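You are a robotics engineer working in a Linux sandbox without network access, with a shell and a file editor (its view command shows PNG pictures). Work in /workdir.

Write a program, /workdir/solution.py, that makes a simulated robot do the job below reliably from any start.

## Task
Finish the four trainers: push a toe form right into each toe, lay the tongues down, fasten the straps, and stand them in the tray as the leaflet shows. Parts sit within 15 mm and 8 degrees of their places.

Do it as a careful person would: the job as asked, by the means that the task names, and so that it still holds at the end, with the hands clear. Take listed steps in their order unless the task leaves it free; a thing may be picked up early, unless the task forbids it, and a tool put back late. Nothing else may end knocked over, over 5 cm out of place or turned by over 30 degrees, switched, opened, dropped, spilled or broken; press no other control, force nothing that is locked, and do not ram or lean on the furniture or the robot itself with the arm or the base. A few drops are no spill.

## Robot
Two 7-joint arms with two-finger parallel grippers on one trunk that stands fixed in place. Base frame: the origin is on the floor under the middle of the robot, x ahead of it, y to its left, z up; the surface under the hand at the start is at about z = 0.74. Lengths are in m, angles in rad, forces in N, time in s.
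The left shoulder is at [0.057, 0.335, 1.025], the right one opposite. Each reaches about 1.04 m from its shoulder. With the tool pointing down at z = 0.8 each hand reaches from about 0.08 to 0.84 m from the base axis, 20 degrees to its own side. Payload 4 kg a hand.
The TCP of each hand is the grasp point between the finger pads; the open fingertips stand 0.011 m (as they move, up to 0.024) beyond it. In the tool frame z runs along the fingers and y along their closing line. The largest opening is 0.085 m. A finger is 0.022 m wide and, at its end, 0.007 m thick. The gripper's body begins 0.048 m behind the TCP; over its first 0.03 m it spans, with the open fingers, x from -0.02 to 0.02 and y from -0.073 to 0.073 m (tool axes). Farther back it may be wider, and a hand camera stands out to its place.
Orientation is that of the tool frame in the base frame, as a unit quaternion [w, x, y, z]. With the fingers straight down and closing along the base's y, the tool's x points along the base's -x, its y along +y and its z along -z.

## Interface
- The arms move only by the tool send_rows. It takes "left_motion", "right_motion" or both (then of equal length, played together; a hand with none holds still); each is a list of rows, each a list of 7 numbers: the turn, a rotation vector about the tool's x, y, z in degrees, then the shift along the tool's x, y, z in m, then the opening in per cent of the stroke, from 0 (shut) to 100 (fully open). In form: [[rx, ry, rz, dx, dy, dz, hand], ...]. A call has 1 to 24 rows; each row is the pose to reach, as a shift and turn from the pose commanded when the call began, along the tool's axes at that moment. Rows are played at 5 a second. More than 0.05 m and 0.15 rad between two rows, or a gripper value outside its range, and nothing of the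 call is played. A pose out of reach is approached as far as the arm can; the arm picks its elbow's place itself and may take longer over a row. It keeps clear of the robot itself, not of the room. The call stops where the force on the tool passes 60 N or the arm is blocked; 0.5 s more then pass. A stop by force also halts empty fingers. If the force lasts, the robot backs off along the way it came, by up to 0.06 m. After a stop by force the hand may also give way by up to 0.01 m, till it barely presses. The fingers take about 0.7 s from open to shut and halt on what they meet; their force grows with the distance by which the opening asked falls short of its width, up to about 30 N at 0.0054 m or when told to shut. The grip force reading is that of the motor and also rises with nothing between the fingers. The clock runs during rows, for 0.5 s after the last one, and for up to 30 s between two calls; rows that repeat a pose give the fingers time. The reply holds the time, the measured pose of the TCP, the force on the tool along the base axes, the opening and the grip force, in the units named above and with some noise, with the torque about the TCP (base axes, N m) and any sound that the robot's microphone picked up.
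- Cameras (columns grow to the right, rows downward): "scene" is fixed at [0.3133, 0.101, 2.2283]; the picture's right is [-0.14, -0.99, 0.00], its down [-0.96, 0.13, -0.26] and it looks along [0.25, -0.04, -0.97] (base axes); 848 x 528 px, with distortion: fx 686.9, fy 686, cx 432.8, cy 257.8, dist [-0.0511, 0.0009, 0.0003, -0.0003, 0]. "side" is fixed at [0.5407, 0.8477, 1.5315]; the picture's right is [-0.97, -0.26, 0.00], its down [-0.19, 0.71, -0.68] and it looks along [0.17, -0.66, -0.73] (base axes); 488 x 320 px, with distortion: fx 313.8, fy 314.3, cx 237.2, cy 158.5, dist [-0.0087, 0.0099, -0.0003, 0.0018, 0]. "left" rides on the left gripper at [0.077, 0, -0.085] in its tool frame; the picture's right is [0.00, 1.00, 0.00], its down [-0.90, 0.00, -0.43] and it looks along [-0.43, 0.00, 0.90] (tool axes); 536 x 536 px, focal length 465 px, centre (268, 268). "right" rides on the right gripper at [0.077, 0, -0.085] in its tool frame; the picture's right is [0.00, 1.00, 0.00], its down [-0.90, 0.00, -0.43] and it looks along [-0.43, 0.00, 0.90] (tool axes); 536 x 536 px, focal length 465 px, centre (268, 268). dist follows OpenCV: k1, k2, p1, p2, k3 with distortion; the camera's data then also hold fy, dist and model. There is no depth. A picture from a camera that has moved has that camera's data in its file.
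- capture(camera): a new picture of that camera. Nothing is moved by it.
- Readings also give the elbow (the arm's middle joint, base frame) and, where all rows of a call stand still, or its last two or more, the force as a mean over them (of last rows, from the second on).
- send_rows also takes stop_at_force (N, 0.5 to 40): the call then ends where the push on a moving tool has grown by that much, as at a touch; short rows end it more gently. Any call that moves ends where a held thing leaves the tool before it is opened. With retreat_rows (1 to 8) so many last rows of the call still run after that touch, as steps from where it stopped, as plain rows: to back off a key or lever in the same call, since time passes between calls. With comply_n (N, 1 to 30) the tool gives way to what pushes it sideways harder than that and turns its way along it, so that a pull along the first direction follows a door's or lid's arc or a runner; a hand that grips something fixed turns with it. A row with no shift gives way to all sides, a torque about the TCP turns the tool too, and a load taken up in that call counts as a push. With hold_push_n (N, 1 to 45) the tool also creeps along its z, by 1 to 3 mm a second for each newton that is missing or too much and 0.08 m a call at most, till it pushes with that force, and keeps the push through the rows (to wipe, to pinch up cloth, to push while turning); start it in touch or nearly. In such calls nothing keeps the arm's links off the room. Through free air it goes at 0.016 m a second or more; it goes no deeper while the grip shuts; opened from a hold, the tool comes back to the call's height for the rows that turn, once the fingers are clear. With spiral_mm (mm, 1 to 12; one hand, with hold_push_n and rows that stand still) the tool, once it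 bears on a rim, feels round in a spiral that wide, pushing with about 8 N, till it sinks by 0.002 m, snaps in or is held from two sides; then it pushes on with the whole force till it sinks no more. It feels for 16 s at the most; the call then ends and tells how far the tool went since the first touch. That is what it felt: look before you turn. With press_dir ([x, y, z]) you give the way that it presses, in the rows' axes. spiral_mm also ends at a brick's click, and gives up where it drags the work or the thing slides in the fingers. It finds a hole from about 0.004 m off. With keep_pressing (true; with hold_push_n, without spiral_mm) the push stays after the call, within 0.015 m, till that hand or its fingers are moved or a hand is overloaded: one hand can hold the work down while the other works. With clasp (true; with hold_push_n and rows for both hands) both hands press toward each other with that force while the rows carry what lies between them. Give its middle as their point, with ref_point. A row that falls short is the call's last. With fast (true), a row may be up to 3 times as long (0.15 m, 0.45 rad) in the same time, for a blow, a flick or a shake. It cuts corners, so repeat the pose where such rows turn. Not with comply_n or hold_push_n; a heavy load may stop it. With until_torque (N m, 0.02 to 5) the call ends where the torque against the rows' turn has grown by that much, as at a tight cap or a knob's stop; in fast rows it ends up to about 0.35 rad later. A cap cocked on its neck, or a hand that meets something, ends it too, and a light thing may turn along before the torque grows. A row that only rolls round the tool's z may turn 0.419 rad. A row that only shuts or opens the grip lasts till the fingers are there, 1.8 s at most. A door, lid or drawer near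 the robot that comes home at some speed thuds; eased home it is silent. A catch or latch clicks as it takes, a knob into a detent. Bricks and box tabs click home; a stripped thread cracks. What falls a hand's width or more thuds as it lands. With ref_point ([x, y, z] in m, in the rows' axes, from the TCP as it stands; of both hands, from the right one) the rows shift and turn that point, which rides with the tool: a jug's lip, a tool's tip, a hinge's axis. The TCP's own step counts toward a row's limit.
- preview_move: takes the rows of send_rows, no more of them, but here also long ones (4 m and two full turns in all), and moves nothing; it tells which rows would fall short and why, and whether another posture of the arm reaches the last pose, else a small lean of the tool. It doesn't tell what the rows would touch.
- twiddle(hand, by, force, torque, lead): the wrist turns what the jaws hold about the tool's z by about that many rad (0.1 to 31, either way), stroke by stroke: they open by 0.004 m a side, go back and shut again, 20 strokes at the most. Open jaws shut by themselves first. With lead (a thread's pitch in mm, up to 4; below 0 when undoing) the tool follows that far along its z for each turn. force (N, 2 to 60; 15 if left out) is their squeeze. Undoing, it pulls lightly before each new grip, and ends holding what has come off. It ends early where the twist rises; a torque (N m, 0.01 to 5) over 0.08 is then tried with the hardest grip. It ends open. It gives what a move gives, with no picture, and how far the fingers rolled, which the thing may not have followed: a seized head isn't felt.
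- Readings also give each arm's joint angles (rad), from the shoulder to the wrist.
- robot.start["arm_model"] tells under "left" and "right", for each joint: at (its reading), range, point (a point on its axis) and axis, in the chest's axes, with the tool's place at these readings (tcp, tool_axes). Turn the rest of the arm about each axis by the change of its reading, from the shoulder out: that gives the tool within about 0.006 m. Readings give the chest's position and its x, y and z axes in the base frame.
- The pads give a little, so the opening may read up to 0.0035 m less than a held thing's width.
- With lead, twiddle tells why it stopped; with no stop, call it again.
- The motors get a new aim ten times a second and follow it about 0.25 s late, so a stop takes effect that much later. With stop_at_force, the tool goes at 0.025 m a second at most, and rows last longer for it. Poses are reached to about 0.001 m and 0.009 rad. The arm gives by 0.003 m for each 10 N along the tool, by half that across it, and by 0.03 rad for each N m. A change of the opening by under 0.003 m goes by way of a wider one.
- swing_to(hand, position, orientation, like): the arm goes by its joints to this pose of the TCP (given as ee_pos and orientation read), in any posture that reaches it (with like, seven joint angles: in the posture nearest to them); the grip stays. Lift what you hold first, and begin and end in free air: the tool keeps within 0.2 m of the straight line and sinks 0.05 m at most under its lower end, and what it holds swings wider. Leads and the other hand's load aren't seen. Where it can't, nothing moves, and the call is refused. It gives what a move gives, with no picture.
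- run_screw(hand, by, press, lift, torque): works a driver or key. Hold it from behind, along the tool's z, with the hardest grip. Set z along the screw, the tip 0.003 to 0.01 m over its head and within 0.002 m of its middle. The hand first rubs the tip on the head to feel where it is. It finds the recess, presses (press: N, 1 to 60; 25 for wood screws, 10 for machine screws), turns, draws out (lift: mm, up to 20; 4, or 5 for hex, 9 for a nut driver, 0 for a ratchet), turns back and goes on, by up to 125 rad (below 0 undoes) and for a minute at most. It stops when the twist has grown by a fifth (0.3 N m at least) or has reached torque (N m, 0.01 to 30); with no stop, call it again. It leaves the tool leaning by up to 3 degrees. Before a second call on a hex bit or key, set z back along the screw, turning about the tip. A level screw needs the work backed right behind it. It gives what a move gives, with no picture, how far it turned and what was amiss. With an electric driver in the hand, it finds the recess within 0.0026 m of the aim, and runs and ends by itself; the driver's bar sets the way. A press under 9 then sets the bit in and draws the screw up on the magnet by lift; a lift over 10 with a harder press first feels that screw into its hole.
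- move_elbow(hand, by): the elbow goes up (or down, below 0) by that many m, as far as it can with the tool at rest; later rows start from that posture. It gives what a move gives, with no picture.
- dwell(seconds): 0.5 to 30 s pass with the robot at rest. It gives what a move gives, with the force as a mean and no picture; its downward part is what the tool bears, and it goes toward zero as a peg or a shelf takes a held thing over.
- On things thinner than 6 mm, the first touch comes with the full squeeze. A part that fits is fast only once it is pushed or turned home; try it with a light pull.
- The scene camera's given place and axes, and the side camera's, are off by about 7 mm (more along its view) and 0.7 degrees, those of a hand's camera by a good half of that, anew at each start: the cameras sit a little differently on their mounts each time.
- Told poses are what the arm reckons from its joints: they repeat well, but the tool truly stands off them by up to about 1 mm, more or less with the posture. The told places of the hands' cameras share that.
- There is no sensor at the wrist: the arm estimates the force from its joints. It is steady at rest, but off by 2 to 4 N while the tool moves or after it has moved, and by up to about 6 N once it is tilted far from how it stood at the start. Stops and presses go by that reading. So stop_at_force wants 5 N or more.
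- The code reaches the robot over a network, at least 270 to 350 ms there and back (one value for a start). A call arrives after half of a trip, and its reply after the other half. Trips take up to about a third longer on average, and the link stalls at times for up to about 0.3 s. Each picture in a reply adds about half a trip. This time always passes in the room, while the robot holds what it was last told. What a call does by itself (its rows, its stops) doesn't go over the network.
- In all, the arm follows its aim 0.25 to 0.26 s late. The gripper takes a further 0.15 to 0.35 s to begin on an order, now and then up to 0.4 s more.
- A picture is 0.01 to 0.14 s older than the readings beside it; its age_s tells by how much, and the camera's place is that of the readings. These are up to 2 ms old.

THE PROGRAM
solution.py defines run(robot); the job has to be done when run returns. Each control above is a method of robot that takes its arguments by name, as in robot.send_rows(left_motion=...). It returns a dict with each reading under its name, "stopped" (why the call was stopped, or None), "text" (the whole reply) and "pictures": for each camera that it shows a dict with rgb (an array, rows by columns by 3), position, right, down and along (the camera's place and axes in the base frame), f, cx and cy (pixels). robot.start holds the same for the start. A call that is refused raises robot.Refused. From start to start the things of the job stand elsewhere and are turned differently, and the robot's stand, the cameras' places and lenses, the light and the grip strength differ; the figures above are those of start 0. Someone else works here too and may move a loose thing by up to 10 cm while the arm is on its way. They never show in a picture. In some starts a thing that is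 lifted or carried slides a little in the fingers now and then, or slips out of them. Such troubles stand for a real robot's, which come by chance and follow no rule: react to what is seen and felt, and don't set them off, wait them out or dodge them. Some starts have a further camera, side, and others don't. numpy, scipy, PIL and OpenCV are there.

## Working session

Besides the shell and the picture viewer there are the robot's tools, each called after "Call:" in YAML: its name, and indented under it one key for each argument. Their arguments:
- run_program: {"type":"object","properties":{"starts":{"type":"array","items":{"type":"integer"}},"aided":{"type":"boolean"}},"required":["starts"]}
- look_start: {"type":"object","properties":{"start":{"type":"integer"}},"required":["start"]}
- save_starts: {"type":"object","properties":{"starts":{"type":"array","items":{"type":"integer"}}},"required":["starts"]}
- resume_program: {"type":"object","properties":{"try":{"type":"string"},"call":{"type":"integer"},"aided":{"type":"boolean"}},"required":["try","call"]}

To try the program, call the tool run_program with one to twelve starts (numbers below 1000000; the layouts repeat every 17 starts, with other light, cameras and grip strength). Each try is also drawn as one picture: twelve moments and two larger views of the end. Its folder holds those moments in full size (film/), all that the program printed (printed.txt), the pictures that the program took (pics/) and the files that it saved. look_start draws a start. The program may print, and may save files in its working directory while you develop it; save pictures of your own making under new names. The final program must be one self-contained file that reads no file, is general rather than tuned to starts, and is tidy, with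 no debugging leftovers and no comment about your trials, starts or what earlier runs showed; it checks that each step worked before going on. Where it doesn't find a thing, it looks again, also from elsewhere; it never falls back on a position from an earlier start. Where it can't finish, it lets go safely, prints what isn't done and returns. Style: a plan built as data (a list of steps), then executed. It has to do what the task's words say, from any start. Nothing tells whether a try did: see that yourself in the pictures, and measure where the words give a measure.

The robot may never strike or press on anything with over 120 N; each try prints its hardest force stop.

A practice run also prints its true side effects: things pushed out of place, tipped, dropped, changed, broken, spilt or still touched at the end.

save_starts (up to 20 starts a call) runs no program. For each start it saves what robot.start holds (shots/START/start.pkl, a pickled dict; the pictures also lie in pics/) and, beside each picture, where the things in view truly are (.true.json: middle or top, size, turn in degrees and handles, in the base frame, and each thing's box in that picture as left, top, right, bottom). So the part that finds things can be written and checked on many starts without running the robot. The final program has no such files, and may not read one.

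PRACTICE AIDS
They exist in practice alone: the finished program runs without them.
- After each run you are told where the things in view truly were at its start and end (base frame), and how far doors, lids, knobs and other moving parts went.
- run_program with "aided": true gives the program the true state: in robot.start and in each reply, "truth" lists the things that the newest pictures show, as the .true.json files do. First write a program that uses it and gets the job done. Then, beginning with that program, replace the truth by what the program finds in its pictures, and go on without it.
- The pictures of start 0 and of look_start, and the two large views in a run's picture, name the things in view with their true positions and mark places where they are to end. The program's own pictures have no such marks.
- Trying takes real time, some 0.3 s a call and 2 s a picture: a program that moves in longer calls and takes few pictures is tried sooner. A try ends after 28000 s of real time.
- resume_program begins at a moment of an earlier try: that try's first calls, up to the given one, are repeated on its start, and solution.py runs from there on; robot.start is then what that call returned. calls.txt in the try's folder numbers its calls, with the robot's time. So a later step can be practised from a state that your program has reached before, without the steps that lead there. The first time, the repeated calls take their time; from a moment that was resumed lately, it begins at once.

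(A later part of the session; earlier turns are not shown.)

View /workdir/v/show.png

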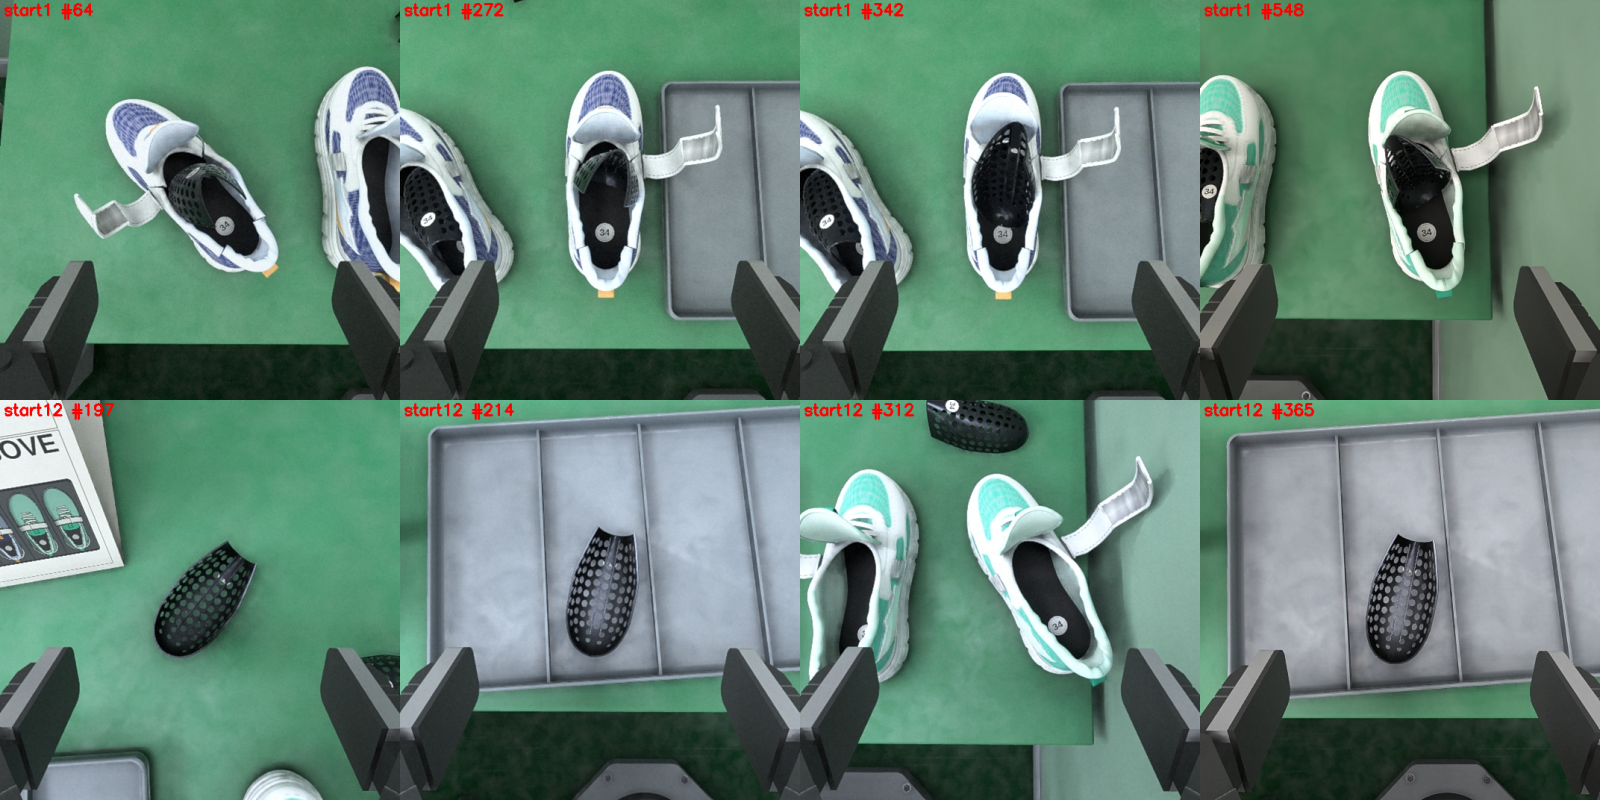

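```bash
cd /workdir && ls runs | tr '\n' ' '; for r in runs/01[0-3]_*; do echo "== $r"; grep -v '^ *\.*$' $r/printed.txt | cut -c1-170 | head -42; done | head -150
```

```text
002_start0 003_start0 004_start9 005_start5 006_start5 007_start5 008_start10 008_start12 008_start21 008_start24 008_start32 008_start40 009_start1 009_start12 009_start6 009_start7 010_start7 011_start7 012_start12 013_start12 014_start12 015_start12 016_start12 017_start1 017_start12 018_start1 018_start12 == runs/010_start7
[ -5.  102.5  50. ] shoe d[ 0. -0.] y0 t0 | form [-24.  -0. 161.] t50 y1 | col -0 -0 str 86 ton 60 | F[1.1, -0.4, 0.8] g38.9
[-5. 95. 50.] shoe d[ 0. -0.] y0 t0 | form [-23.  -0. 153.] t50 y1 | col -0 -0 str 86 ton 60 | F[0.6, -0.1, 0.3] g38.9
[-5.  87.5 50. ] shoe d[ 0. -0.] y0 t0 | form [-24.  -0. 146.] t50 y1 | col -0 -0 str 86 ton 60 | F[0.4, 0.7, 0.1] g38.9
[-5. 80. 50.] shoe d[ 0. -0.] y0 t0 | form [-24.  -0. 139.] t50 y1 | col -0 -0 str 86 ton 60 | F[1.1, -1.1, 0.7] g38.9
[-5. 75. 50.] shoe d[ 0. -0.] y0 t0 | form [-23.  -0. 134.] t50 y1 | col -0 -0 str 86 ton 60 | F[0.5, 0.8, 0.1] g38.9
[-5. 70. 50.] shoe d[ 0. -0.] y0 t0 | form [-24.  -0. 128.] t50 y1 | col -0 -0 str 86 ton 60 | F[0.0, 0.7, 0.9] g38.9
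[-5. 65. 50.] shoe d[ 0. -0.] y0 t0 | form [-24.  -0. 124.] t50 y1 | col -0 -0 str 86 ton 60 | F[-0.4, 0.0, -0.1] g38.9
[-5. 60. 50.] shoe d[ 0. -0.] y0 t0 | form [-23.  -0. 120.] t49 y1 | col 4 1 str 86 ton 60 | F[-0.8, 0.3, 1.0] g38.9
[-1.8 55.5 50. ] shoe d[ 1. -0.] y0 t0 | form [-19.   0. 115.] t39 y1 | col 6 5 str 86 ton 60 | F[-2.3, 0.8, 5.2] g34.0
[ 1.5 51.  50. ] shoe d[ 9. -1.] y0 t0 | form [-21.   0. 107.] t34 y1 | col 9 8 str 86 ton 60 | F[-2.2, 0.2, 2.7] g31.3
[ 4.8 46.5 50. ] shoe d[16. -1.] y0 t0 | form [-23.   1. 102.] t32 y1 | col 11 10 str 86 ton 60 | F[-1.5, 1.5, 2.8] g29.2
[ 8. 42. 50.] shoe d[22. -1.] y0 t0 | form [-24.   1. 100.] t29 y1 | col 14 13 str 86 ton 60 | F[-2.3, 0.3, 4.1] g28.3
[11.5 38.5 48.8] shoe d[24. -1.] y1 t0 | form [-25.   1.  99.] t27 y0 | col 15 16 str 88 ton 60 | F[-4.2, 0.4, 7.5] g28.3
[15.  35.  47.5] shoe d[27. -2.] y1 t1 | form [-24.   3.  94.] t26 y-1 | col 15 24 str 88 ton 60 | F[-2.2, 3.6, 8.6] g27.5
   #16 STOP stopped in row 1 (left hand): the held thing left the tool; the comman
[18.5 31.5 46.2] shoe d[27.  1.] y2 t0 | form [-0. -3. 48.] t15 y-11 | col -0 -0 str 88 ton 60 | F[-0.4, 0.7, -0.3] g0.0
[22. 28. 45.] shoe d[27.  1.] y2 t0 | form [-0. -3. 48.] t15 y-11 | col -0 -0 str 88 ton 60 | F[1.0, 0.4, -0.3] g0.0
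[24.5 27.8 42.5] shoe d[27.  1.] y2 t0 | form [-0. -3. 48.] t15 y-11 | col -0 -0 str 88 ton 60 | F[1.0, 1.2, 0.6] g0.0
[27.  27.5 40. ] shoe d[27.  1.] y2 t0 | form [-0. -3. 48.] t15 y-11 | col -0 -0 str 88 ton 60 | F[-0.5, -1.0, 1.2] g0.0
[29.5 27.2 37.5] shoe d[27.  1.] y2 t0 | form [-0. -3. 48.] t15 y-11 | col -0 -0 str 88 ton 60 | F[-0.2, 0.3, -0.3] g0.0
[32. 27. 35.] shoe d[27.  1.] y2 t0 | form [-0. -3. 48.] t15 y-11 | col -0 -0 str 88 ton 60 | F[0.8, -0.7, -0.8] g0.0
== runs/011_start7
[-15.   90.   58.3] shoe d[ 0. -0.] y0 t0 | form [-27.  -0. 153.] t57 y1 | col -0 -0 str 86 ton 60 | F[0.3, -0.1, -0.1] g38.9 -0.010
[-15.   80.   61.7] shoe d[ 0. -0.] y0 t0 | form [-27.  -0. 152.] t57 y1 | col -0 -0 str 86 ton 60 | F[0.5, 0.5, -0.7] g38.9 -0.028
[-15.  70.  65.] shoe d[ 0. -0.] y0 t0 | form [-28.  -0. 150.] t58 y1 | col -0 -0 str 86 ton 60 | F[0.3, -0.8, 0.9] g38.9 -0.047
[-12.7  63.3  65. ] shoe d[ 0. -0.] y0 t0 | form [-28.  -0. 148.] t58 y1 | col -0 -0 str 86 ton 60 | F[-0.4, 1.2, 0.1] g38.9 -0.047
[-10.3  56.7  65. ] shoe d[ 0. -0.] y0 t0 | form [-28.  -0. 147.] t58 y1 | col -0 -0 str 86 ton 60 | F[-0.5, 1.8, 1.5] g38.9 -0.048
[-8. 50. 65.] shoe d[ 0. -0.] y0 t0 | form [-28.  -0. 144.] t58 y1 | col -0 -0 str 86 ton 60 | F[-0.3, 0.5, 1.1] g38.9 -0.049
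[-5.3 42.7 65. ] shoe d[ 0. -0.] y0 t0 | form [-28.  -0. 141.] t58 y1 | col -0 -0 str 86 ton 60 | F[-0.4, 0.3, 1.5] g38.9 -0.050
[-2.7 35.3 65. ] shoe d[ 0. -0.] y0 t0 | form [-28.  -0. 137.] t58 y1 | col -0 -0 str 86 ton 60 | F[0.3, 0.9, 0.6] g38.9 -0.052
[ 0. 28. 65.] shoe d[ 0. -0.] y0 t0 | form [-27.  -1. 132.] t59 y1 | col -0 -0 str 86 ton 60 | F[-1.7, 1.6, 1.0] g38.9 -0.053
[ 4.  27.7 61.3] shoe d[ 0. -0.] y0 t0 | form [-26.  -0. 126.] t59 y1 | col 1 -0 str 86 ton 60 | F[-0.5, 0.5, 0.7] g38.9 -0.033
[ 8.  27.3 57.7] shoe d[ 0. -0.] y0 t0 | form [-16.   0. 109.] t58 y1 | col 10 8 str 86 ton 60 | F[0.3, -0.1, 0.7] g38.9 -0.013
[12. 27. 54.] shoe d[ 2. -1.] y0 t0 | form [-5.  1. 86.] t55 y1 | col 11 10 str 86 ton 60 | F[-0.8, -0.3, -0.3] g38.0 0.008
[14.7 27.  51. ] shoe d[ 2. -1.] y0 t0 | form [-6.  1. 84.] t52 y1 | col 8 8 str 86 ton 60 | F[0.0, 1.5, -0.7] g38.0 0.026
[17.3 27.  48. ] shoe d[ 2. -0.] y0 t0 | form [-6.  0. 83.] t50 y1 | col 8 6 str 86 ton 60 | F[0.4, 0.0, 1.0] g38.0 0.044
[20. 27. 45.] shoe d[ 2. -0.] y0 t0 | form [-6. -1. 82.] t46 y1 | col 8 4 str 86 ton 60 | F[0.5, 1.7, 0.3] g38.0 0.062
[24.  26.7 41.7] shoe d[ 2. -1.] y0 t0 | form [-5.  1. 80.] t43 y1 | col 6 5 str 86 ton 60 | F[0.1, -0.9, 0.6] g38.0 0.082
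[28.  26.3 38.3] shoe d[ 2. -1.] y0 t0 | form [-4.  1. 78.] t40 y1 | col 6 4 str 86 ton 60 | F[0.8, -0.1, -0.4] g38.0 0.102
[32. 26. 35.] shoe d[ 2. -1.] y0 t0 | form [-4.  1. 76.] t37 y1 | col 6 4 str 86 ton 60 | F[1.4, 0.2, 0.3] g37.6 0.121
[36.  25.7 32. ] shoe d[ 2. -1.] y1 t0 | form [-2.  1. 73.] t34 y0 | col 2 1 str 86 ton 60 | F[1.4, -0.5, -0.2] g37.6 0.139
[40.  25.3 29. ] shoe d[ 2. -1.] y1 t0 | form [-1.  1. 72.] t34 y0 | col 0 0 str 86 ton 60 | F[-1.2, 0.5, 6.6] g37.2 0.156
[44. 25. 26.] shoe d[ 3. -1.] y1 t0 | form [-1.  1. 72.] t33 y0 | col -0 -0 str 86 ton 60 | F[-5.7, 1.2, 13.7] g36.7 0.173
   #24 STOP stopped in row 1 (left hand): the held thing left the tool; the comman
[48. 25. 24.] shoe d[ 4. -1.] y1 t0 | form [ 5.  7. 48.] t11 y2 | col -0 -0 str 86 ton 60 | F[0.7, 0.3, -0.7] g0.0 0.183
[52. 25. 22.] shoe d[ 4. -0.] y1 t0 | form [ 5.  6. 48.] t11 y2 | col -0 -0 str 86 ton 60 | F[0.1, -0.1, 2.4] g0.0 0.193
[56. 25. 20.] shoe d[ 4. -0.] y1 t0 | form [ 5.  6. 47.] t11 y2 | col -0 -0 str 86 ton 60 | F[0.3, -1.2, 4.0] g0.0 0.203
[59.3 24.7 18.3] shoe d[ 5. -0.] y1 t0 | form [ 4.  6. 47.] t11 y2 | col -0 -0 str 86 ton 60 | F[-1.6, -3.3, 7.9] g0.0 0.211
[62.7 24.3 16.7] shoe d[ 5. -0.] y0 t0 | form [ 4.  6. 47.] t11 y4 | col -0 -0 str 86 ton 60 | F[-4.1, -2.6, 14.2] g0.0 0.218
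[66. 24. 15.] shoe d[ 6. -0.] y0 t0 | form [ 4.  6. 47.] t10 y4 | col -0 -0 str 86 ton 60 | F[-4.3, -2.1, 17.1] g0.0 0.226
shoe d[6. 2.] y0 t0 | form [ 4.  5. 47.] t11 y2 | col -0 -0 str 86 ton 60 | F[1.2, -1.0, 2.0] g8.0
shoe d[5. 2.] y0 t0 | form [ 2.  5. 50.] t11 y1 | col -0 -0 str 87 ton 60 | F[3.0, -0.6, 2.6] g8.0
shoe d[5. 2.] y0 t0 | form [ 3.  5. 47.] t12 y-1 | col -0 -0 str 87 ton 60 | F[1.8, 1.5, 0.2] g8.0
shoe d[5. 2.] y0 t0 | form [ 3.  5. 47.] t12 y-1 | col -0 -0 str 87 ton 60 | F[1.8, 0.5, -1.1] g8.0
shoe d[5. 2.] y0 t0 | form [ 3.  5. 47.] t12 y-1 | col -0 -0 str 87 ton 60 | F[1.1, 1.1, 0.9] g8.0
shoe d[5. 2.] y0 t0 | form [ 3.  5. 47.] t12 y-1 | col -0 -0 str 87 ton 60 | F[0.6, 0.6, 0.1] g8.0
== runs/012_start12
   #12 STOP stopped in row 8 (left hand): the force on the tool changed by as much
   #30 STOP stopped in row 4 (left hand): the held thing left the tool; the comman
x-62 p0 r0 dz0 s0: gap 32.0 [ 3. -0. 20.] t0 y0 | 0.0 [ 7. -0.  0.] t0 y0
x-55 p0 r0 dz0 s0: gap 36.4 [ 3. -1. 20.] t0 y0 | 34.7 [ 4. -0. 17.] t0 y0
x-48 p0 r0 dz0 s0: gap 41.1 [ 3. -1. 20.] t0 y-1 | 40.1 [ 4. -1. 19.] t1 y-1
x-41 p0 r0 dz0 s0: gap 44.5 [ 2. -0. 20.] t0 y0 | 43.2 [ 3. -0. 16.] t0 y0
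x-34 p0 r0 dz0 s0: gap 49.6 [ 1. -0. 20.] t0 y0 | 48.3 [ 2. -1. 19.] t0 y0
x-27 p0 r0 dz0 s0: gap 51.7 [ 2. -0. 20.] t0 y0 | 51.7 [ 2. -0. 18.] t0 y0
x-20 p0 r0 dz0 s0: gap 56.4 [ 1. -1. 20.] t1 y0 | 56.4 [ 1. -0. 21.] t1 y0
x-10 p0 r0 dz0 s0: gap 56.1 [ 0.  0. 20.] t0 y0 | 56.1 [ 0.  0. 19.] t0 y0
x0 p0 r0 dz0 s0: gap 56.1 [ 0.  0. 20.] t0 y0 | 56.1 [ 0.  0. 20.] t0 y0
x10 p0 r0 dz0 s0: gap 56.1 [ 0.  0. 20.] t0 y0 | 56.1 [-1.  0. 20.] t0 y0
x20 p0 r0 dz0 s0: gap 55.1 [ 0.  0. 20.] t1 y0 | 55.1 [ 0.  0. 20.] t1 y0
x30 p0 r0 dz0 s0: gap 54.7 [ 0.  0. 20.] t1 y0 | 54.7 [ 0.  0. 20.] t1 y0
   #119 STOP stopped in row 1 (left hand): the held thing left the tool; the comman
x40 p0 r0 dz0 s0: gap 18.0 [-22.  -1.  20.] t0 y1 | 18.0 [-22.  -1.  20.] t0 y1
   #132 STOP stopped in row 6 (left hand): the force on the tool passed its limit a
x50 p0 r0 dz0 s0: gap 15.3 [-17.  -3.  22.] t1 y3 | 15.3 [-16.  -2.  22.] t1 y3
x0 p0 r0 dz5 s0: gap 53.0 [ 0.  0. 20.] t1 y0 | 53.0 [-1.  0. 20.] t1 y0
x0 p0 r0 dz10 s0: gap 50.7 [ 0.  0. 20.] t0 y0 | 50.3 [ 0.  0. 20.] t0 y0
x0 p0 r0 dz14 s0: gap 48.3 [ 0.  0. 20.] t0 y0 | 48.3 [ 0.  0. 20.] t0 y0
x0 p0 r0 dz18 s0: gap 46.2 [ 0.  0. 20.] t0 y0 | 46.2 [ 0.  0. 20.] t0 y0
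   #177 STOP stopped in row 4 (left hand): the held thing left the tool; the comman
x0 p0 r0 dz22 s0: gap 0.0 [ 2. -3. 20.] t0 y0 | 0.0 [-2. -4.  0.] t0 y0
x-48 p0 r0 dz8 s0: gap 37.1 [ 0.  0. 20.] t0 y0 | 36.0 [ 1. -0. 18.] t0 y0
   #190 STOP stopped in row 5 (left hand): the held thing left the tool; the comman
x-48 p0 r0 dz16 s0: gap 32.6 [-0.  0. 20.] t0 y0 | 0.0 [87.  4.  0.] t0 y-9
   #204 STOP stopped in row 4 (left hand): the held thing left the tool; the comman
x-48 p0 r0 dz22 s0: gap 29.2 [ 1. -0. 20.] t0 y0 | 0.0 [26. -2.  0.] t0 y-1
x-45 p30 r0 dz0 s0: gap 36.7 [ 1. -0. 20.] t0 y0 | 16.0 [18. -0.  0.] t0 y0
x-39 p30 r0 dz0 s0: gap 39.4 [ 1. -0. 20.] t0 y0 | 15.0 [25.  0.  0.] t0 y0
x-32 p30 r0 dz0 s0: gap 43.9 [ 0.  0. 20.] t0 y0 | 42.5 [ 2. -0. 18.] t0 y0
x-24 p30 r0 dz0 s0: gap 47.9 [ 0.  0. 20.] t0 y1 | 46.9 [ 2. -0. 17.] t0 y0
x-12 p30 r0 dz0 s0: gap 53.0 [-0.  0. 20.] t0 y-1 | 53.0 [-0.  0. 20.] t0 y-1
x0 p30 r0 dz0 s0: gap 56.8 [ 1. -1. 20.] t1 y0 | 56.8 [-0. -1. 20.] t1 y0
x12 p30 r0 dz0 s0: gap 56.1 [-0.  0. 20.] t1 y0 | 56.1 [-1.  0. 20.] t1 y0
x-45 p45 r0 dz0 s0: gap 34.0 [-0. -1. 20.] t0 y0 | 34.0 [-0.  0. 20.] t0 y0
x-39 p45 r0 dz0 s0: gap 37.7 [-0.  0. 20.] t0 y0 | 37.7 [-0.  0. 20.] t0 y0
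x-32 p45 r0 dz0 s0: gap 41.5 [-0. -0. 20.] t0 y0 | 41.5 [-0. -0. 19.] t0 y0
x-24 p45 r0 dz0 s0: gap 45.9 [-0. -0. 20.] t0 y0 | 45.9 [-0. -0. 20.] t0 y0
x-12 p45 r0 dz0 s0: gap 50.0 [ 3. -0. 20.] t0 y0 | 50.0 [ 2. -0. 18.] t0 y0
x0 p45 r0 dz0 s0: gap 56.4 [ 0.  0. 20.] t0 y0 | 56.4 [ 0.  0. 20.] t0 y0
== runs/013_start12
x0 p0 r0 dz0 s60: gap 59.5 [ 0.  0. 20.] t0 y0 f0 | 59.5 [0. 0. 0.] t0 y0 f0
x0 p0 r0 dz0 s58: gap 58.8 [ 0.  0. 20.] t0 y0 f0 | 58.8 [0. 0. 0.] t0 y0 f0
x0 p0 r0 dz0 s57: gap 56.8 [ 0.  0. 20.] t0 y0 f0 | 56.8 [0. 0. 0.] t0 y0 f0
x0 p0 r0 dz0 s56: gap 56.1 [ 0.  0. 20.] t0 y0 f0 | 55.8 [ 4. -0.  0.] t0 y0 f0
x0 p0 r0 dz0 s54: gap 56.4 [ 0.  0. 20.] t1 y0 f7 | 56.4 [-1.  0. 21.] t1 y0 f7
x-39 p30 r0 dz0 s41: gap 41.5 [-0. -1. 20.] t0 y0 f0 | 41.5 [-0. -1.  0.] t0 y0 f0
x-39 p30 r0 dz0 s40: gap 40.8 [ 0.  0. 20.] t0 y0 f1 | 40.8 [-1.  0.  0.] t0 y0 f0
x-39 p30 r0 dz0 s39: gap 40.5 [ 0.  0. 20.] t0 y0 f2 | 39.4 [ 5. -0.  0.] t0 y0 f0
x-39 p30 r0 dz0 s38: gap 40.5 [ 0.  0. 20.] t0 y1 f7 | 40.5 [ 0.  0. 19.] t0 y1 f7
x-45 p55 r0 dz0 s36: gap 36.4 [ 0.  0. 20.] t0 y0 f0 | 36.4 [0. 0. 0.] t0 y0 f0
x-45 p55 r0 dz0 s35: gap 35.7 [ 0.  0. 20.] t0 y0 f0 | 35.7 [0. 0. 0.] t0 y0 f0
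x-45 p55 r0 dz0 s34: gap 34.3 [ 0.  0. 20.] t0 y1 f0 | 34.3 [0. 0. 0.] t0 y1 f0
x-45 p55 r0 dz0 s33: gap 35.4 [ 0.  0. 20.] t0 y0 f8 | 35.4 [-1.  0. 20.] t0 y0 f8
x-24 p55 r0 dz0 s48: gap 48.3 [ 0.  0. 20.] t0 y0 f0 | 48.3 [0. 0. 0.] t0 y0 f0
x-24 p55 r0 dz0 s47: gap 47.3 [ 0.  0. 20.] t0 y0 f0 | 47.3 [0. 0. 0.] t0 y0 f0
x-24 p55 r0 dz0 s46: gap 46.2 [ 1. -0. 20.] t0 y0 f0 | 46.2 [ 1. -0.  0.] t0 y0 f0
x-24 p55 r0 dz0 s45: gap 45.9 [ 1. -0. 20.] t1 y0 f2 | 45.2 [8. 0. 0.] t0 y0 f0
x-39 p45 r0 dz0 s40: gap 39.1 [ 0.  0. 20.] t0 y0 f0 | 39.1 [0. 0. 0.] t0 y0 f0
x-39 p45 r0 dz0 s39: gap 38.4 [ 0.  0. 20.] t0 y0 f0 | 38.4 [0. 0. 0.] t0 y0 f0
x-39 p45 r0 dz0 s38: gap 37.7 [ 0.  0. 20.] t0 y0 f0 | 37.1 [0. 0. 0.] t0 y0 f0
x-39 p45 r0 dz0 s36: gap 37.1 [ 1. -0. 20.] t0 y0 f2 | 36.4 [8. 0. 0.] t0 y0 f0
x0 p0 r18 dz0 s54: gap 54.4 [ 0.  1. 20.] t0 y0 f0 | 54.4 [0. 1. 0.] t0 y0 f0
x0 p0 r18 dz0 s53: gap 53.0 [ 0.  2. 20.] t0 y0 f0 | 53.0 [0. 2. 0.] t0 y0 f0
x0 p0 r18 dz0 s52: gap 51.7 [ 0.  2. 20.] t0 y-1 f1 | 51.3 [0. 3. 0.] t0 y-1 f0
   #238 STOP stopped in row 3 (left hand): the held thing left the tool; the comman
x0 p0 r18 dz0 s50: gap 51.7 [ 1.  1. 20.] t1 y0 f5 | 49.6 [0. 3. 0.] t0 y0 f0
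x0 p0 r24 dz0 s54: gap 55.1 [ 0.  2. 20.] t0 y0 f0 | 55.1 [0. 2. 0.] t0 y0 f0
x0 p0 r24 dz0 s53: gap 53.0 [ 0.  5. 20.] t0 y-2 f0 | 53.0 [0. 5. 0.] t0 y-2 f0
x0 p0 r24 dz0 s52: gap 52.0 [ 0.  3. 20.] t0 y-1 f0 | 52.0 [0. 3. 0.] t0 y-1 f0
x0 p0 r24 dz0 s50: gap 50.0 [ 0.  4. 20.] t0 y-1 f0 | 50.0 [0. 4. 0.] t0 y-1 f0
x-12 p0 r22 dz0 s53: gap 52.7 [ 0.  3. 20.] t0 y-1 f0 | 52.7 [0. 3. 0.] t0 y-1 f0
x-12 p0 r22 dz0 s51: gap 50.7 [ 0.  4. 20.] t0 y0 f0 | 50.7 [0. 4. 0.] t0 y0 f0
x-12 p0 r22 dz0 s49: gap 49.6 [ 0.  4. 20.] t0 y0 f2 | 49.3 [0. 4. 0.] t0 y0 f0
x-20 p0 r22 dz0 s53: gap 53.0 [ 0.  2. 20.] t0 y0 f0 | 53.0 [0. 2. 0.] t0 y0 f0
x-20 p0 r22 dz0 s51: gap 50.7 [ 1.  4. 20.] t0 y-1 f0 | 50.7 [1. 4. 0.] t0 y-1 f0
x-20 p0 r22 dz0 s49: gap 49.3 [ 0.  4. 20.] t0 y0 f2 | 49.0 [0. 4. 0.] t0 y0 f0
```

```bash
cd /workdir && ls && wc -l src/*
```

```text
dev
pics
runs
shots
solution.py
src
src_v1
start0
v
  138 src/1_geometry.py
  139 src/2_shapes.py
  420 src/3_vision.py
  164 src/4_arms.py
  163 src/5_planner.py
  214 src/6_motions.py
   77 src/7_bench.py
  437 src/8_worker.py
   52 src/9_plan.py
 1804 total
```

```bash
cd /workdir && cat src/1_geometry.py src/2_*.py
```

```text
"""Finish four trainers: toe forms in, tongues down, straps fastened, then into the tray.

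The hand cameras find the things by fitting their known shapes to the pictures. Each motion is
chosen from a family of tool poses that is checked for reach and for room, and each step of the
plan is checked by sight before the next one begins.

Poses are 4x4 matrices in metres, angles are in degrees. A thing's own frame has its origin under
its middle, x toward its toe or nose and z up; shapes are given in that frame in millimetres.
"""
import heapq
import itertools
import math
from collections import Counter
from contextlib import suppress
from dataclasses import dataclass, replace
from functools import lru_cache, partial

import cv2
import numpy as np
from scipy.optimize import least_squares
from scipy.spatial import cKDTree
from scipy.spatial.transform import Rotation

HANDS = ("left", "right")
TABLE_Z = 0.74
FULL_GAP = 0.085


class Setback(Exception):
    """Something did not work; the step it belongs to may be tried again."""


# ---------------------------------------------------------------------------------- geometry

def mm(*values):
    return np.array(values, float) / 1000


def turn(axis, degrees):
    c, s = math.cos(math.radians(degrees)), math.sin(math.radians(degrees))
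    i, j = {"x": (1, 2), "y": (2, 0), "z": (0, 1)}[axis]
    matrix = np.eye(3)
    matrix[i, i], matrix[i, j], matrix[j, i], matrix[j, j] = c, -s, s, c
    return matrix


def pose(position=(0, 0, 0), rotation=None):
    matrix = np.eye(4)
    matrix[:3, 3] = position
    if rotation is not None:
        matrix[:3, :3] = rotation
    return matrix


def level(x, y, yaw, z=0.0):
    return pose((x, y, z), turn("z", yaw))


def heading(frame):
    return math.degrees(math.atan2(frame[1, 0], frame[0, 0]))


def wrapped(degrees):
    return (degrees + 180) % 360 - 180


def inverse(frame):
    return pose(-frame[:3, :3].T @ frame[:3, 3], frame[:3, :3].T)


def carry(frame, points):
    return np.asarray(points) @ frame[:3, :3].T + frame[:3, 3]


def shifted(frame, x=0.0, y=0.0, z=0.0):
    return pose((x, y, z)) @ frame


def apart(a, b):
    """Level distance and difference of heading between two poses."""
    return math.dist(a[:2, 3], b[:2, 3]), abs(wrapped(heading(a) - heading(b)))


def aim(yaw=0.0, pitch=0.0, roll=0.0, spin=0.0):
    """Tool rotation: fingers down and camera ahead, then leaning ahead and to the left."""
    lean = turn("z", yaw) @ turn("x", roll) @ turn("y", -pitch)
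    return lean @ turn("z", spin) @ np.diag([1.0, -1.0, -1.0])


def subdivided(start, goals, step, degrees=7.5):
    """Poses after start that lead through the goals in steps no larger than those given."""
    poses = []
    for goal in goals:
        shift = goal[:3, 3] - start[:3, 3]
        twist = Rotation.from_matrix(start[:3, :3].T @ goal[:3, :3]).as_rotvec()
        count = max(1, math.ceil(np.linalg.norm(shift) / step),
                    math.ceil(math.degrees(np.linalg.norm(twist)) / degrees))
        shares = np.arange(1, count + 1)[:, None] / count
        turns = Rotation.from_rotvec(shares * twist).as_matrix()
        poses += [pose(start[:3, 3] + share * shift, start[:3, :3] @ part)
                  for share, part in zip(shares, turns)]
        start = goal
    return poses


def ring(half, z=None):
    """Closed outline in metres from its left half in millimetres."""
    left = np.array([row if z is None else (*row, z) for row in half], float) / 1000
    return np.vstack([left, left[::-1] * (1, -1, 1)])


def resampled(line, count):
    run = np.r_[0, np.cumsum(np.linalg.norm(np.diff(line, axis=0), axis=1))]
    marks = np.linspace(0, run[-1], count)
    return np.column_stack([np.interp(marks, run, column) for column in line.T])


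def skin(*lines, spacing=0.008):
    """Points on the surface that spans the given lines."""
    length = max(np.linalg.norm(np.diff(line, axis=0), axis=1).sum() for line in lines)
    lines = [resampled(line, math.ceil(length / spacing) + 1) for line in lines]
    points = [lines[0]]
    for lower, upper in zip(lines, lines[1:]):
        points += [np.linspace(a, b, math.ceil(math.dist(a, b) / spacing) + 1)[1:]
                   for a, b in zip(lower, upper)]
    return np.vstack(points)


def corners(boxes):
    """Corner points of boxes given as rows (x0, x1, y0, y1, z0, z1)."""
    picks = list(itertools.product((0, 1), (2, 3), (4, 5)))
    return np.asarray(boxes)[:, picks]


def ramp(value, low, high):
    return np.clip((value - low) / (high - low), 0, 1)


# ------------------------------------------------------------------------------------ shapes

SOLE = [(-113, 0), (-110, 15), (-100, 29), (-85, 37), (-65, 38), (-40, 38), (-10, 40), (20, 42),
        (50, 43), (80, 38), (100, 30), (114, 17), (121, 0)]
UPPER = [(-103, 0), (-98, 16), (-80, 28), (-50, 34), (-20, 38), (20, 39), (50, 38), (80, 32),
         (100, 22), (113, 0)]
COLLAR = [(-113, 0, 102), (-109, 11, 101), (-97, 19, 96), (-80, 23, 86), (-60, 28, 81),
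          (-45, 31, 85), (-30, 33, 88), (-10, 33, 81), (10, 30, 73), (24, 17, 69), (30, 0, 68)]
OPENING = [(-104, 0, 102), (-100, 9, 99), (-80, 15, 86), (-60, 19, 81), (-45, 22, 85),
           (-30, 25, 88), (-10, 26, 80), (5, 22, 73), (18, 14, 68), (24, 0, 66)]
INSOLE = [(-100, 0), (-98, 16), (-80, 26), (-50, 27), (-20, 28), (20, 33), (100, 30)]
TOE_MESH = [(68, 0, 57), (66, 11, 56), (58, 20, 56), (50, 26, 54), (70, 25, 51), (90, 19, 49),
            (102, 10, 48), (106, 0, 48)]
TONGUE = [(0, 0, 0), (-8, 22, 3), (-11, 27, 30), (-10, 27, 50), (-7, 16, 66), (-3, 0, 73)]
STRAP_OPEN = [(38, 62), (54, 80), (65, 111), (84, 130), (85, 150), (70, 173)]
STRAP_SHUT = [(39, 62), (34, 80), (20, 92), (0, 96), (-20, 92), (-34, 80), (-40, 60)]
FORM_SECTIONS = [(-57.5, 15.3, 39.2), (-45, 21.1, 38.8), (-30, 25.4, 37.7), (-15, 29.3, 36),
                 (0, 30.1, 33.5), (15, 29.8, 30.4), (30, 27.9, 26.8), (42, 23.3, 22.5),
                 (50, 17.5, 17.5), (55, 10.1, 10.4), (57.5, 5.1, 1.3)]
FORM_ARCHES = [np.array([mm(x, width * math.cos(t), height * abs(math.sin(t)) ** 1.22)
                         for t in np.linspace(0, math.pi, 11)])
               for x, width, height in FORM_SECTIONS]
WAIST = 0.056  # the opening that the fingers read round a form's middle
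WAIST_TAPER = 0.54  # by how much it lessens for each unit that the form sinks between them
FORM_SPREAD = 40  # mm from its middle at which a form bears on the table, on the whole
TRAY_HALF = mm(131, 212)
TRAY_HEIGHT = 0.024
TRAY_FLOOR = 0.005
BAY_WIDTH = 0.104


def disc(x, z, radius):
    angles = np.linspace(0, 2 * math.pi, 12, endpoint=False)
    return np.array([mm(x + radius * math.cos(t), radius * math.sin(t), z) for t in angles])


def rectangle(half_x, half_y, z):
    return np.array([(-half_x, -half_y, z), (half_x, -half_y, z), (half_x, half_y, z),
                     (-half_x, half_y, z), (-half_x, -half_y, z)])


def tongue_outline(down):
    return carry(pose(mm(31, 0, 68), turn("y", -60 if down else 0)), ring(TONGUE))


def strap_edges(side, shut):
    bends = STRAP_SHUT if shut else STRAP_OPEN
    return [np.array([mm(x, side * y, z) for y, z in bends]) for x in (-8, 14)]


@lru_cache(maxsize=None)
def shoe_surface(side, tongue_down, strapped):
    tongue = tongue_outline(tongue_down)
    half = len(tongue) // 2
    return np.vstack([skin(ring(SOLE, 3), ring(SOLE, 27), ring(UPPER, 45), ring(COLLAR)),
                      skin(tongue[:half], tongue[[0, half]], tongue[half:][::-1]),
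                      skin(*strap_edges(side, strapped))])


@dataclass(eq=False)
class Thing:
    pose: np.ndarray

    def cloud(self):
        return carry(self.pose, self.surface)

    def __str__(self):
        return type(self).__name__.lower()


@dataclass(eq=False)
class Shoe(Thing):
    colour: str
    side: int  # where the strap is hinged: +1 (its left) on a right shoe, -1 on a left shoe
    shortfall: float = None  # mm by which its form is short of the toe; None while it has none
    tongue_down: bool = False
    strapped: bool = False

    @property
    def filled(self):
        return self.shortfall is not None and self.shortfall < 4.5

    @property
    def surface(self):
        return shoe_surface(self.side, self.tongue_down, self.strapped)

    def __str__(self):
        return f"{self.colour} {'right' if self.side > 0 else 'left'} trainer"


class Form(Thing):
    surface = skin(*FORM_ARCHES)


class Tray(Thing):
    """Its x runs along the bays, away from the wall that is labelled for the heels."""

    surface = np.vstack(
        [skin(rectangle(*TRAY_HALF, 0.008), rectangle(*TRAY_HALF, TRAY_HEIGHT),
              rectangle(*(TRAY_HALF - 0.004), TRAY_HEIGHT))]
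        + [skin(np.array([(x, k * BAY_WIDTH, 0.012) for x in (-TRAY_HALF[0], TRAY_HALF[0])]))
           for k in (-1, 0, 1)])

    def bay(self, number):
        """Middle of a bay's floor, counted from the left as seen from the heel side."""
        return self.pose @ pose((0, (1.5 - number) * BAY_WIDTH, TRAY_FLOOR))

    def holds(self, point):
        return bool(np.all(np.abs(carry(inverse(self.pose), point)[:2]) < TRAY_HALF))


class Leaflet(Thing):
    """A card folded like a tent; its origin is the middle of its front edge."""

    edges = [mm((x, -210, z), (x, 210, z)) for x, z in ((0, 0), (170, 235), (220, 0))]
    surface = skin(*edges, spacing=0.012)


def finger_reach(gap):
    """How far the fingertips stand beyond the TCP; they swing forward as they close."""
    return 0.011 + 0.95 * (math.sqrt(0.05715 ** 2 - (gap / 2 - 0.005) ** 2) - 0.0431)


def hand_boxes(gap):
    """The half y > 0 of the hand as boxes in the tool frame, from the fingertip to the wrist."""
    h, tip, wide = 500 * gap, 1000 * finger_reach(gap), gap / FULL_GAP
    return mm((-11, 11, h, h + 8, tip - 10, tip),
              (-11, 11, h, h + 14, tip - 40, tip - 10),
              (-14, 14, h, h + 22, tip - 46, tip - 38),
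              (-20, 20, h, h + 31, tip - 60, tip - 45),
              (-20, 20, 0, 46 + 27 * wide, tip - 75, tip - 60),
              (-20, 20, 0, 62 + 11 * wide, -95, tip - 75),
              (-38, 38, 0, 42, -165, -65),
              (30, 100, 0, 24, -120, -80),
              (-60, -30, 0, 20, -120, -84),
              (40, 95, 0, 45, -168, -140),
              (-48, 48, 0, 48, -350, -140))
```

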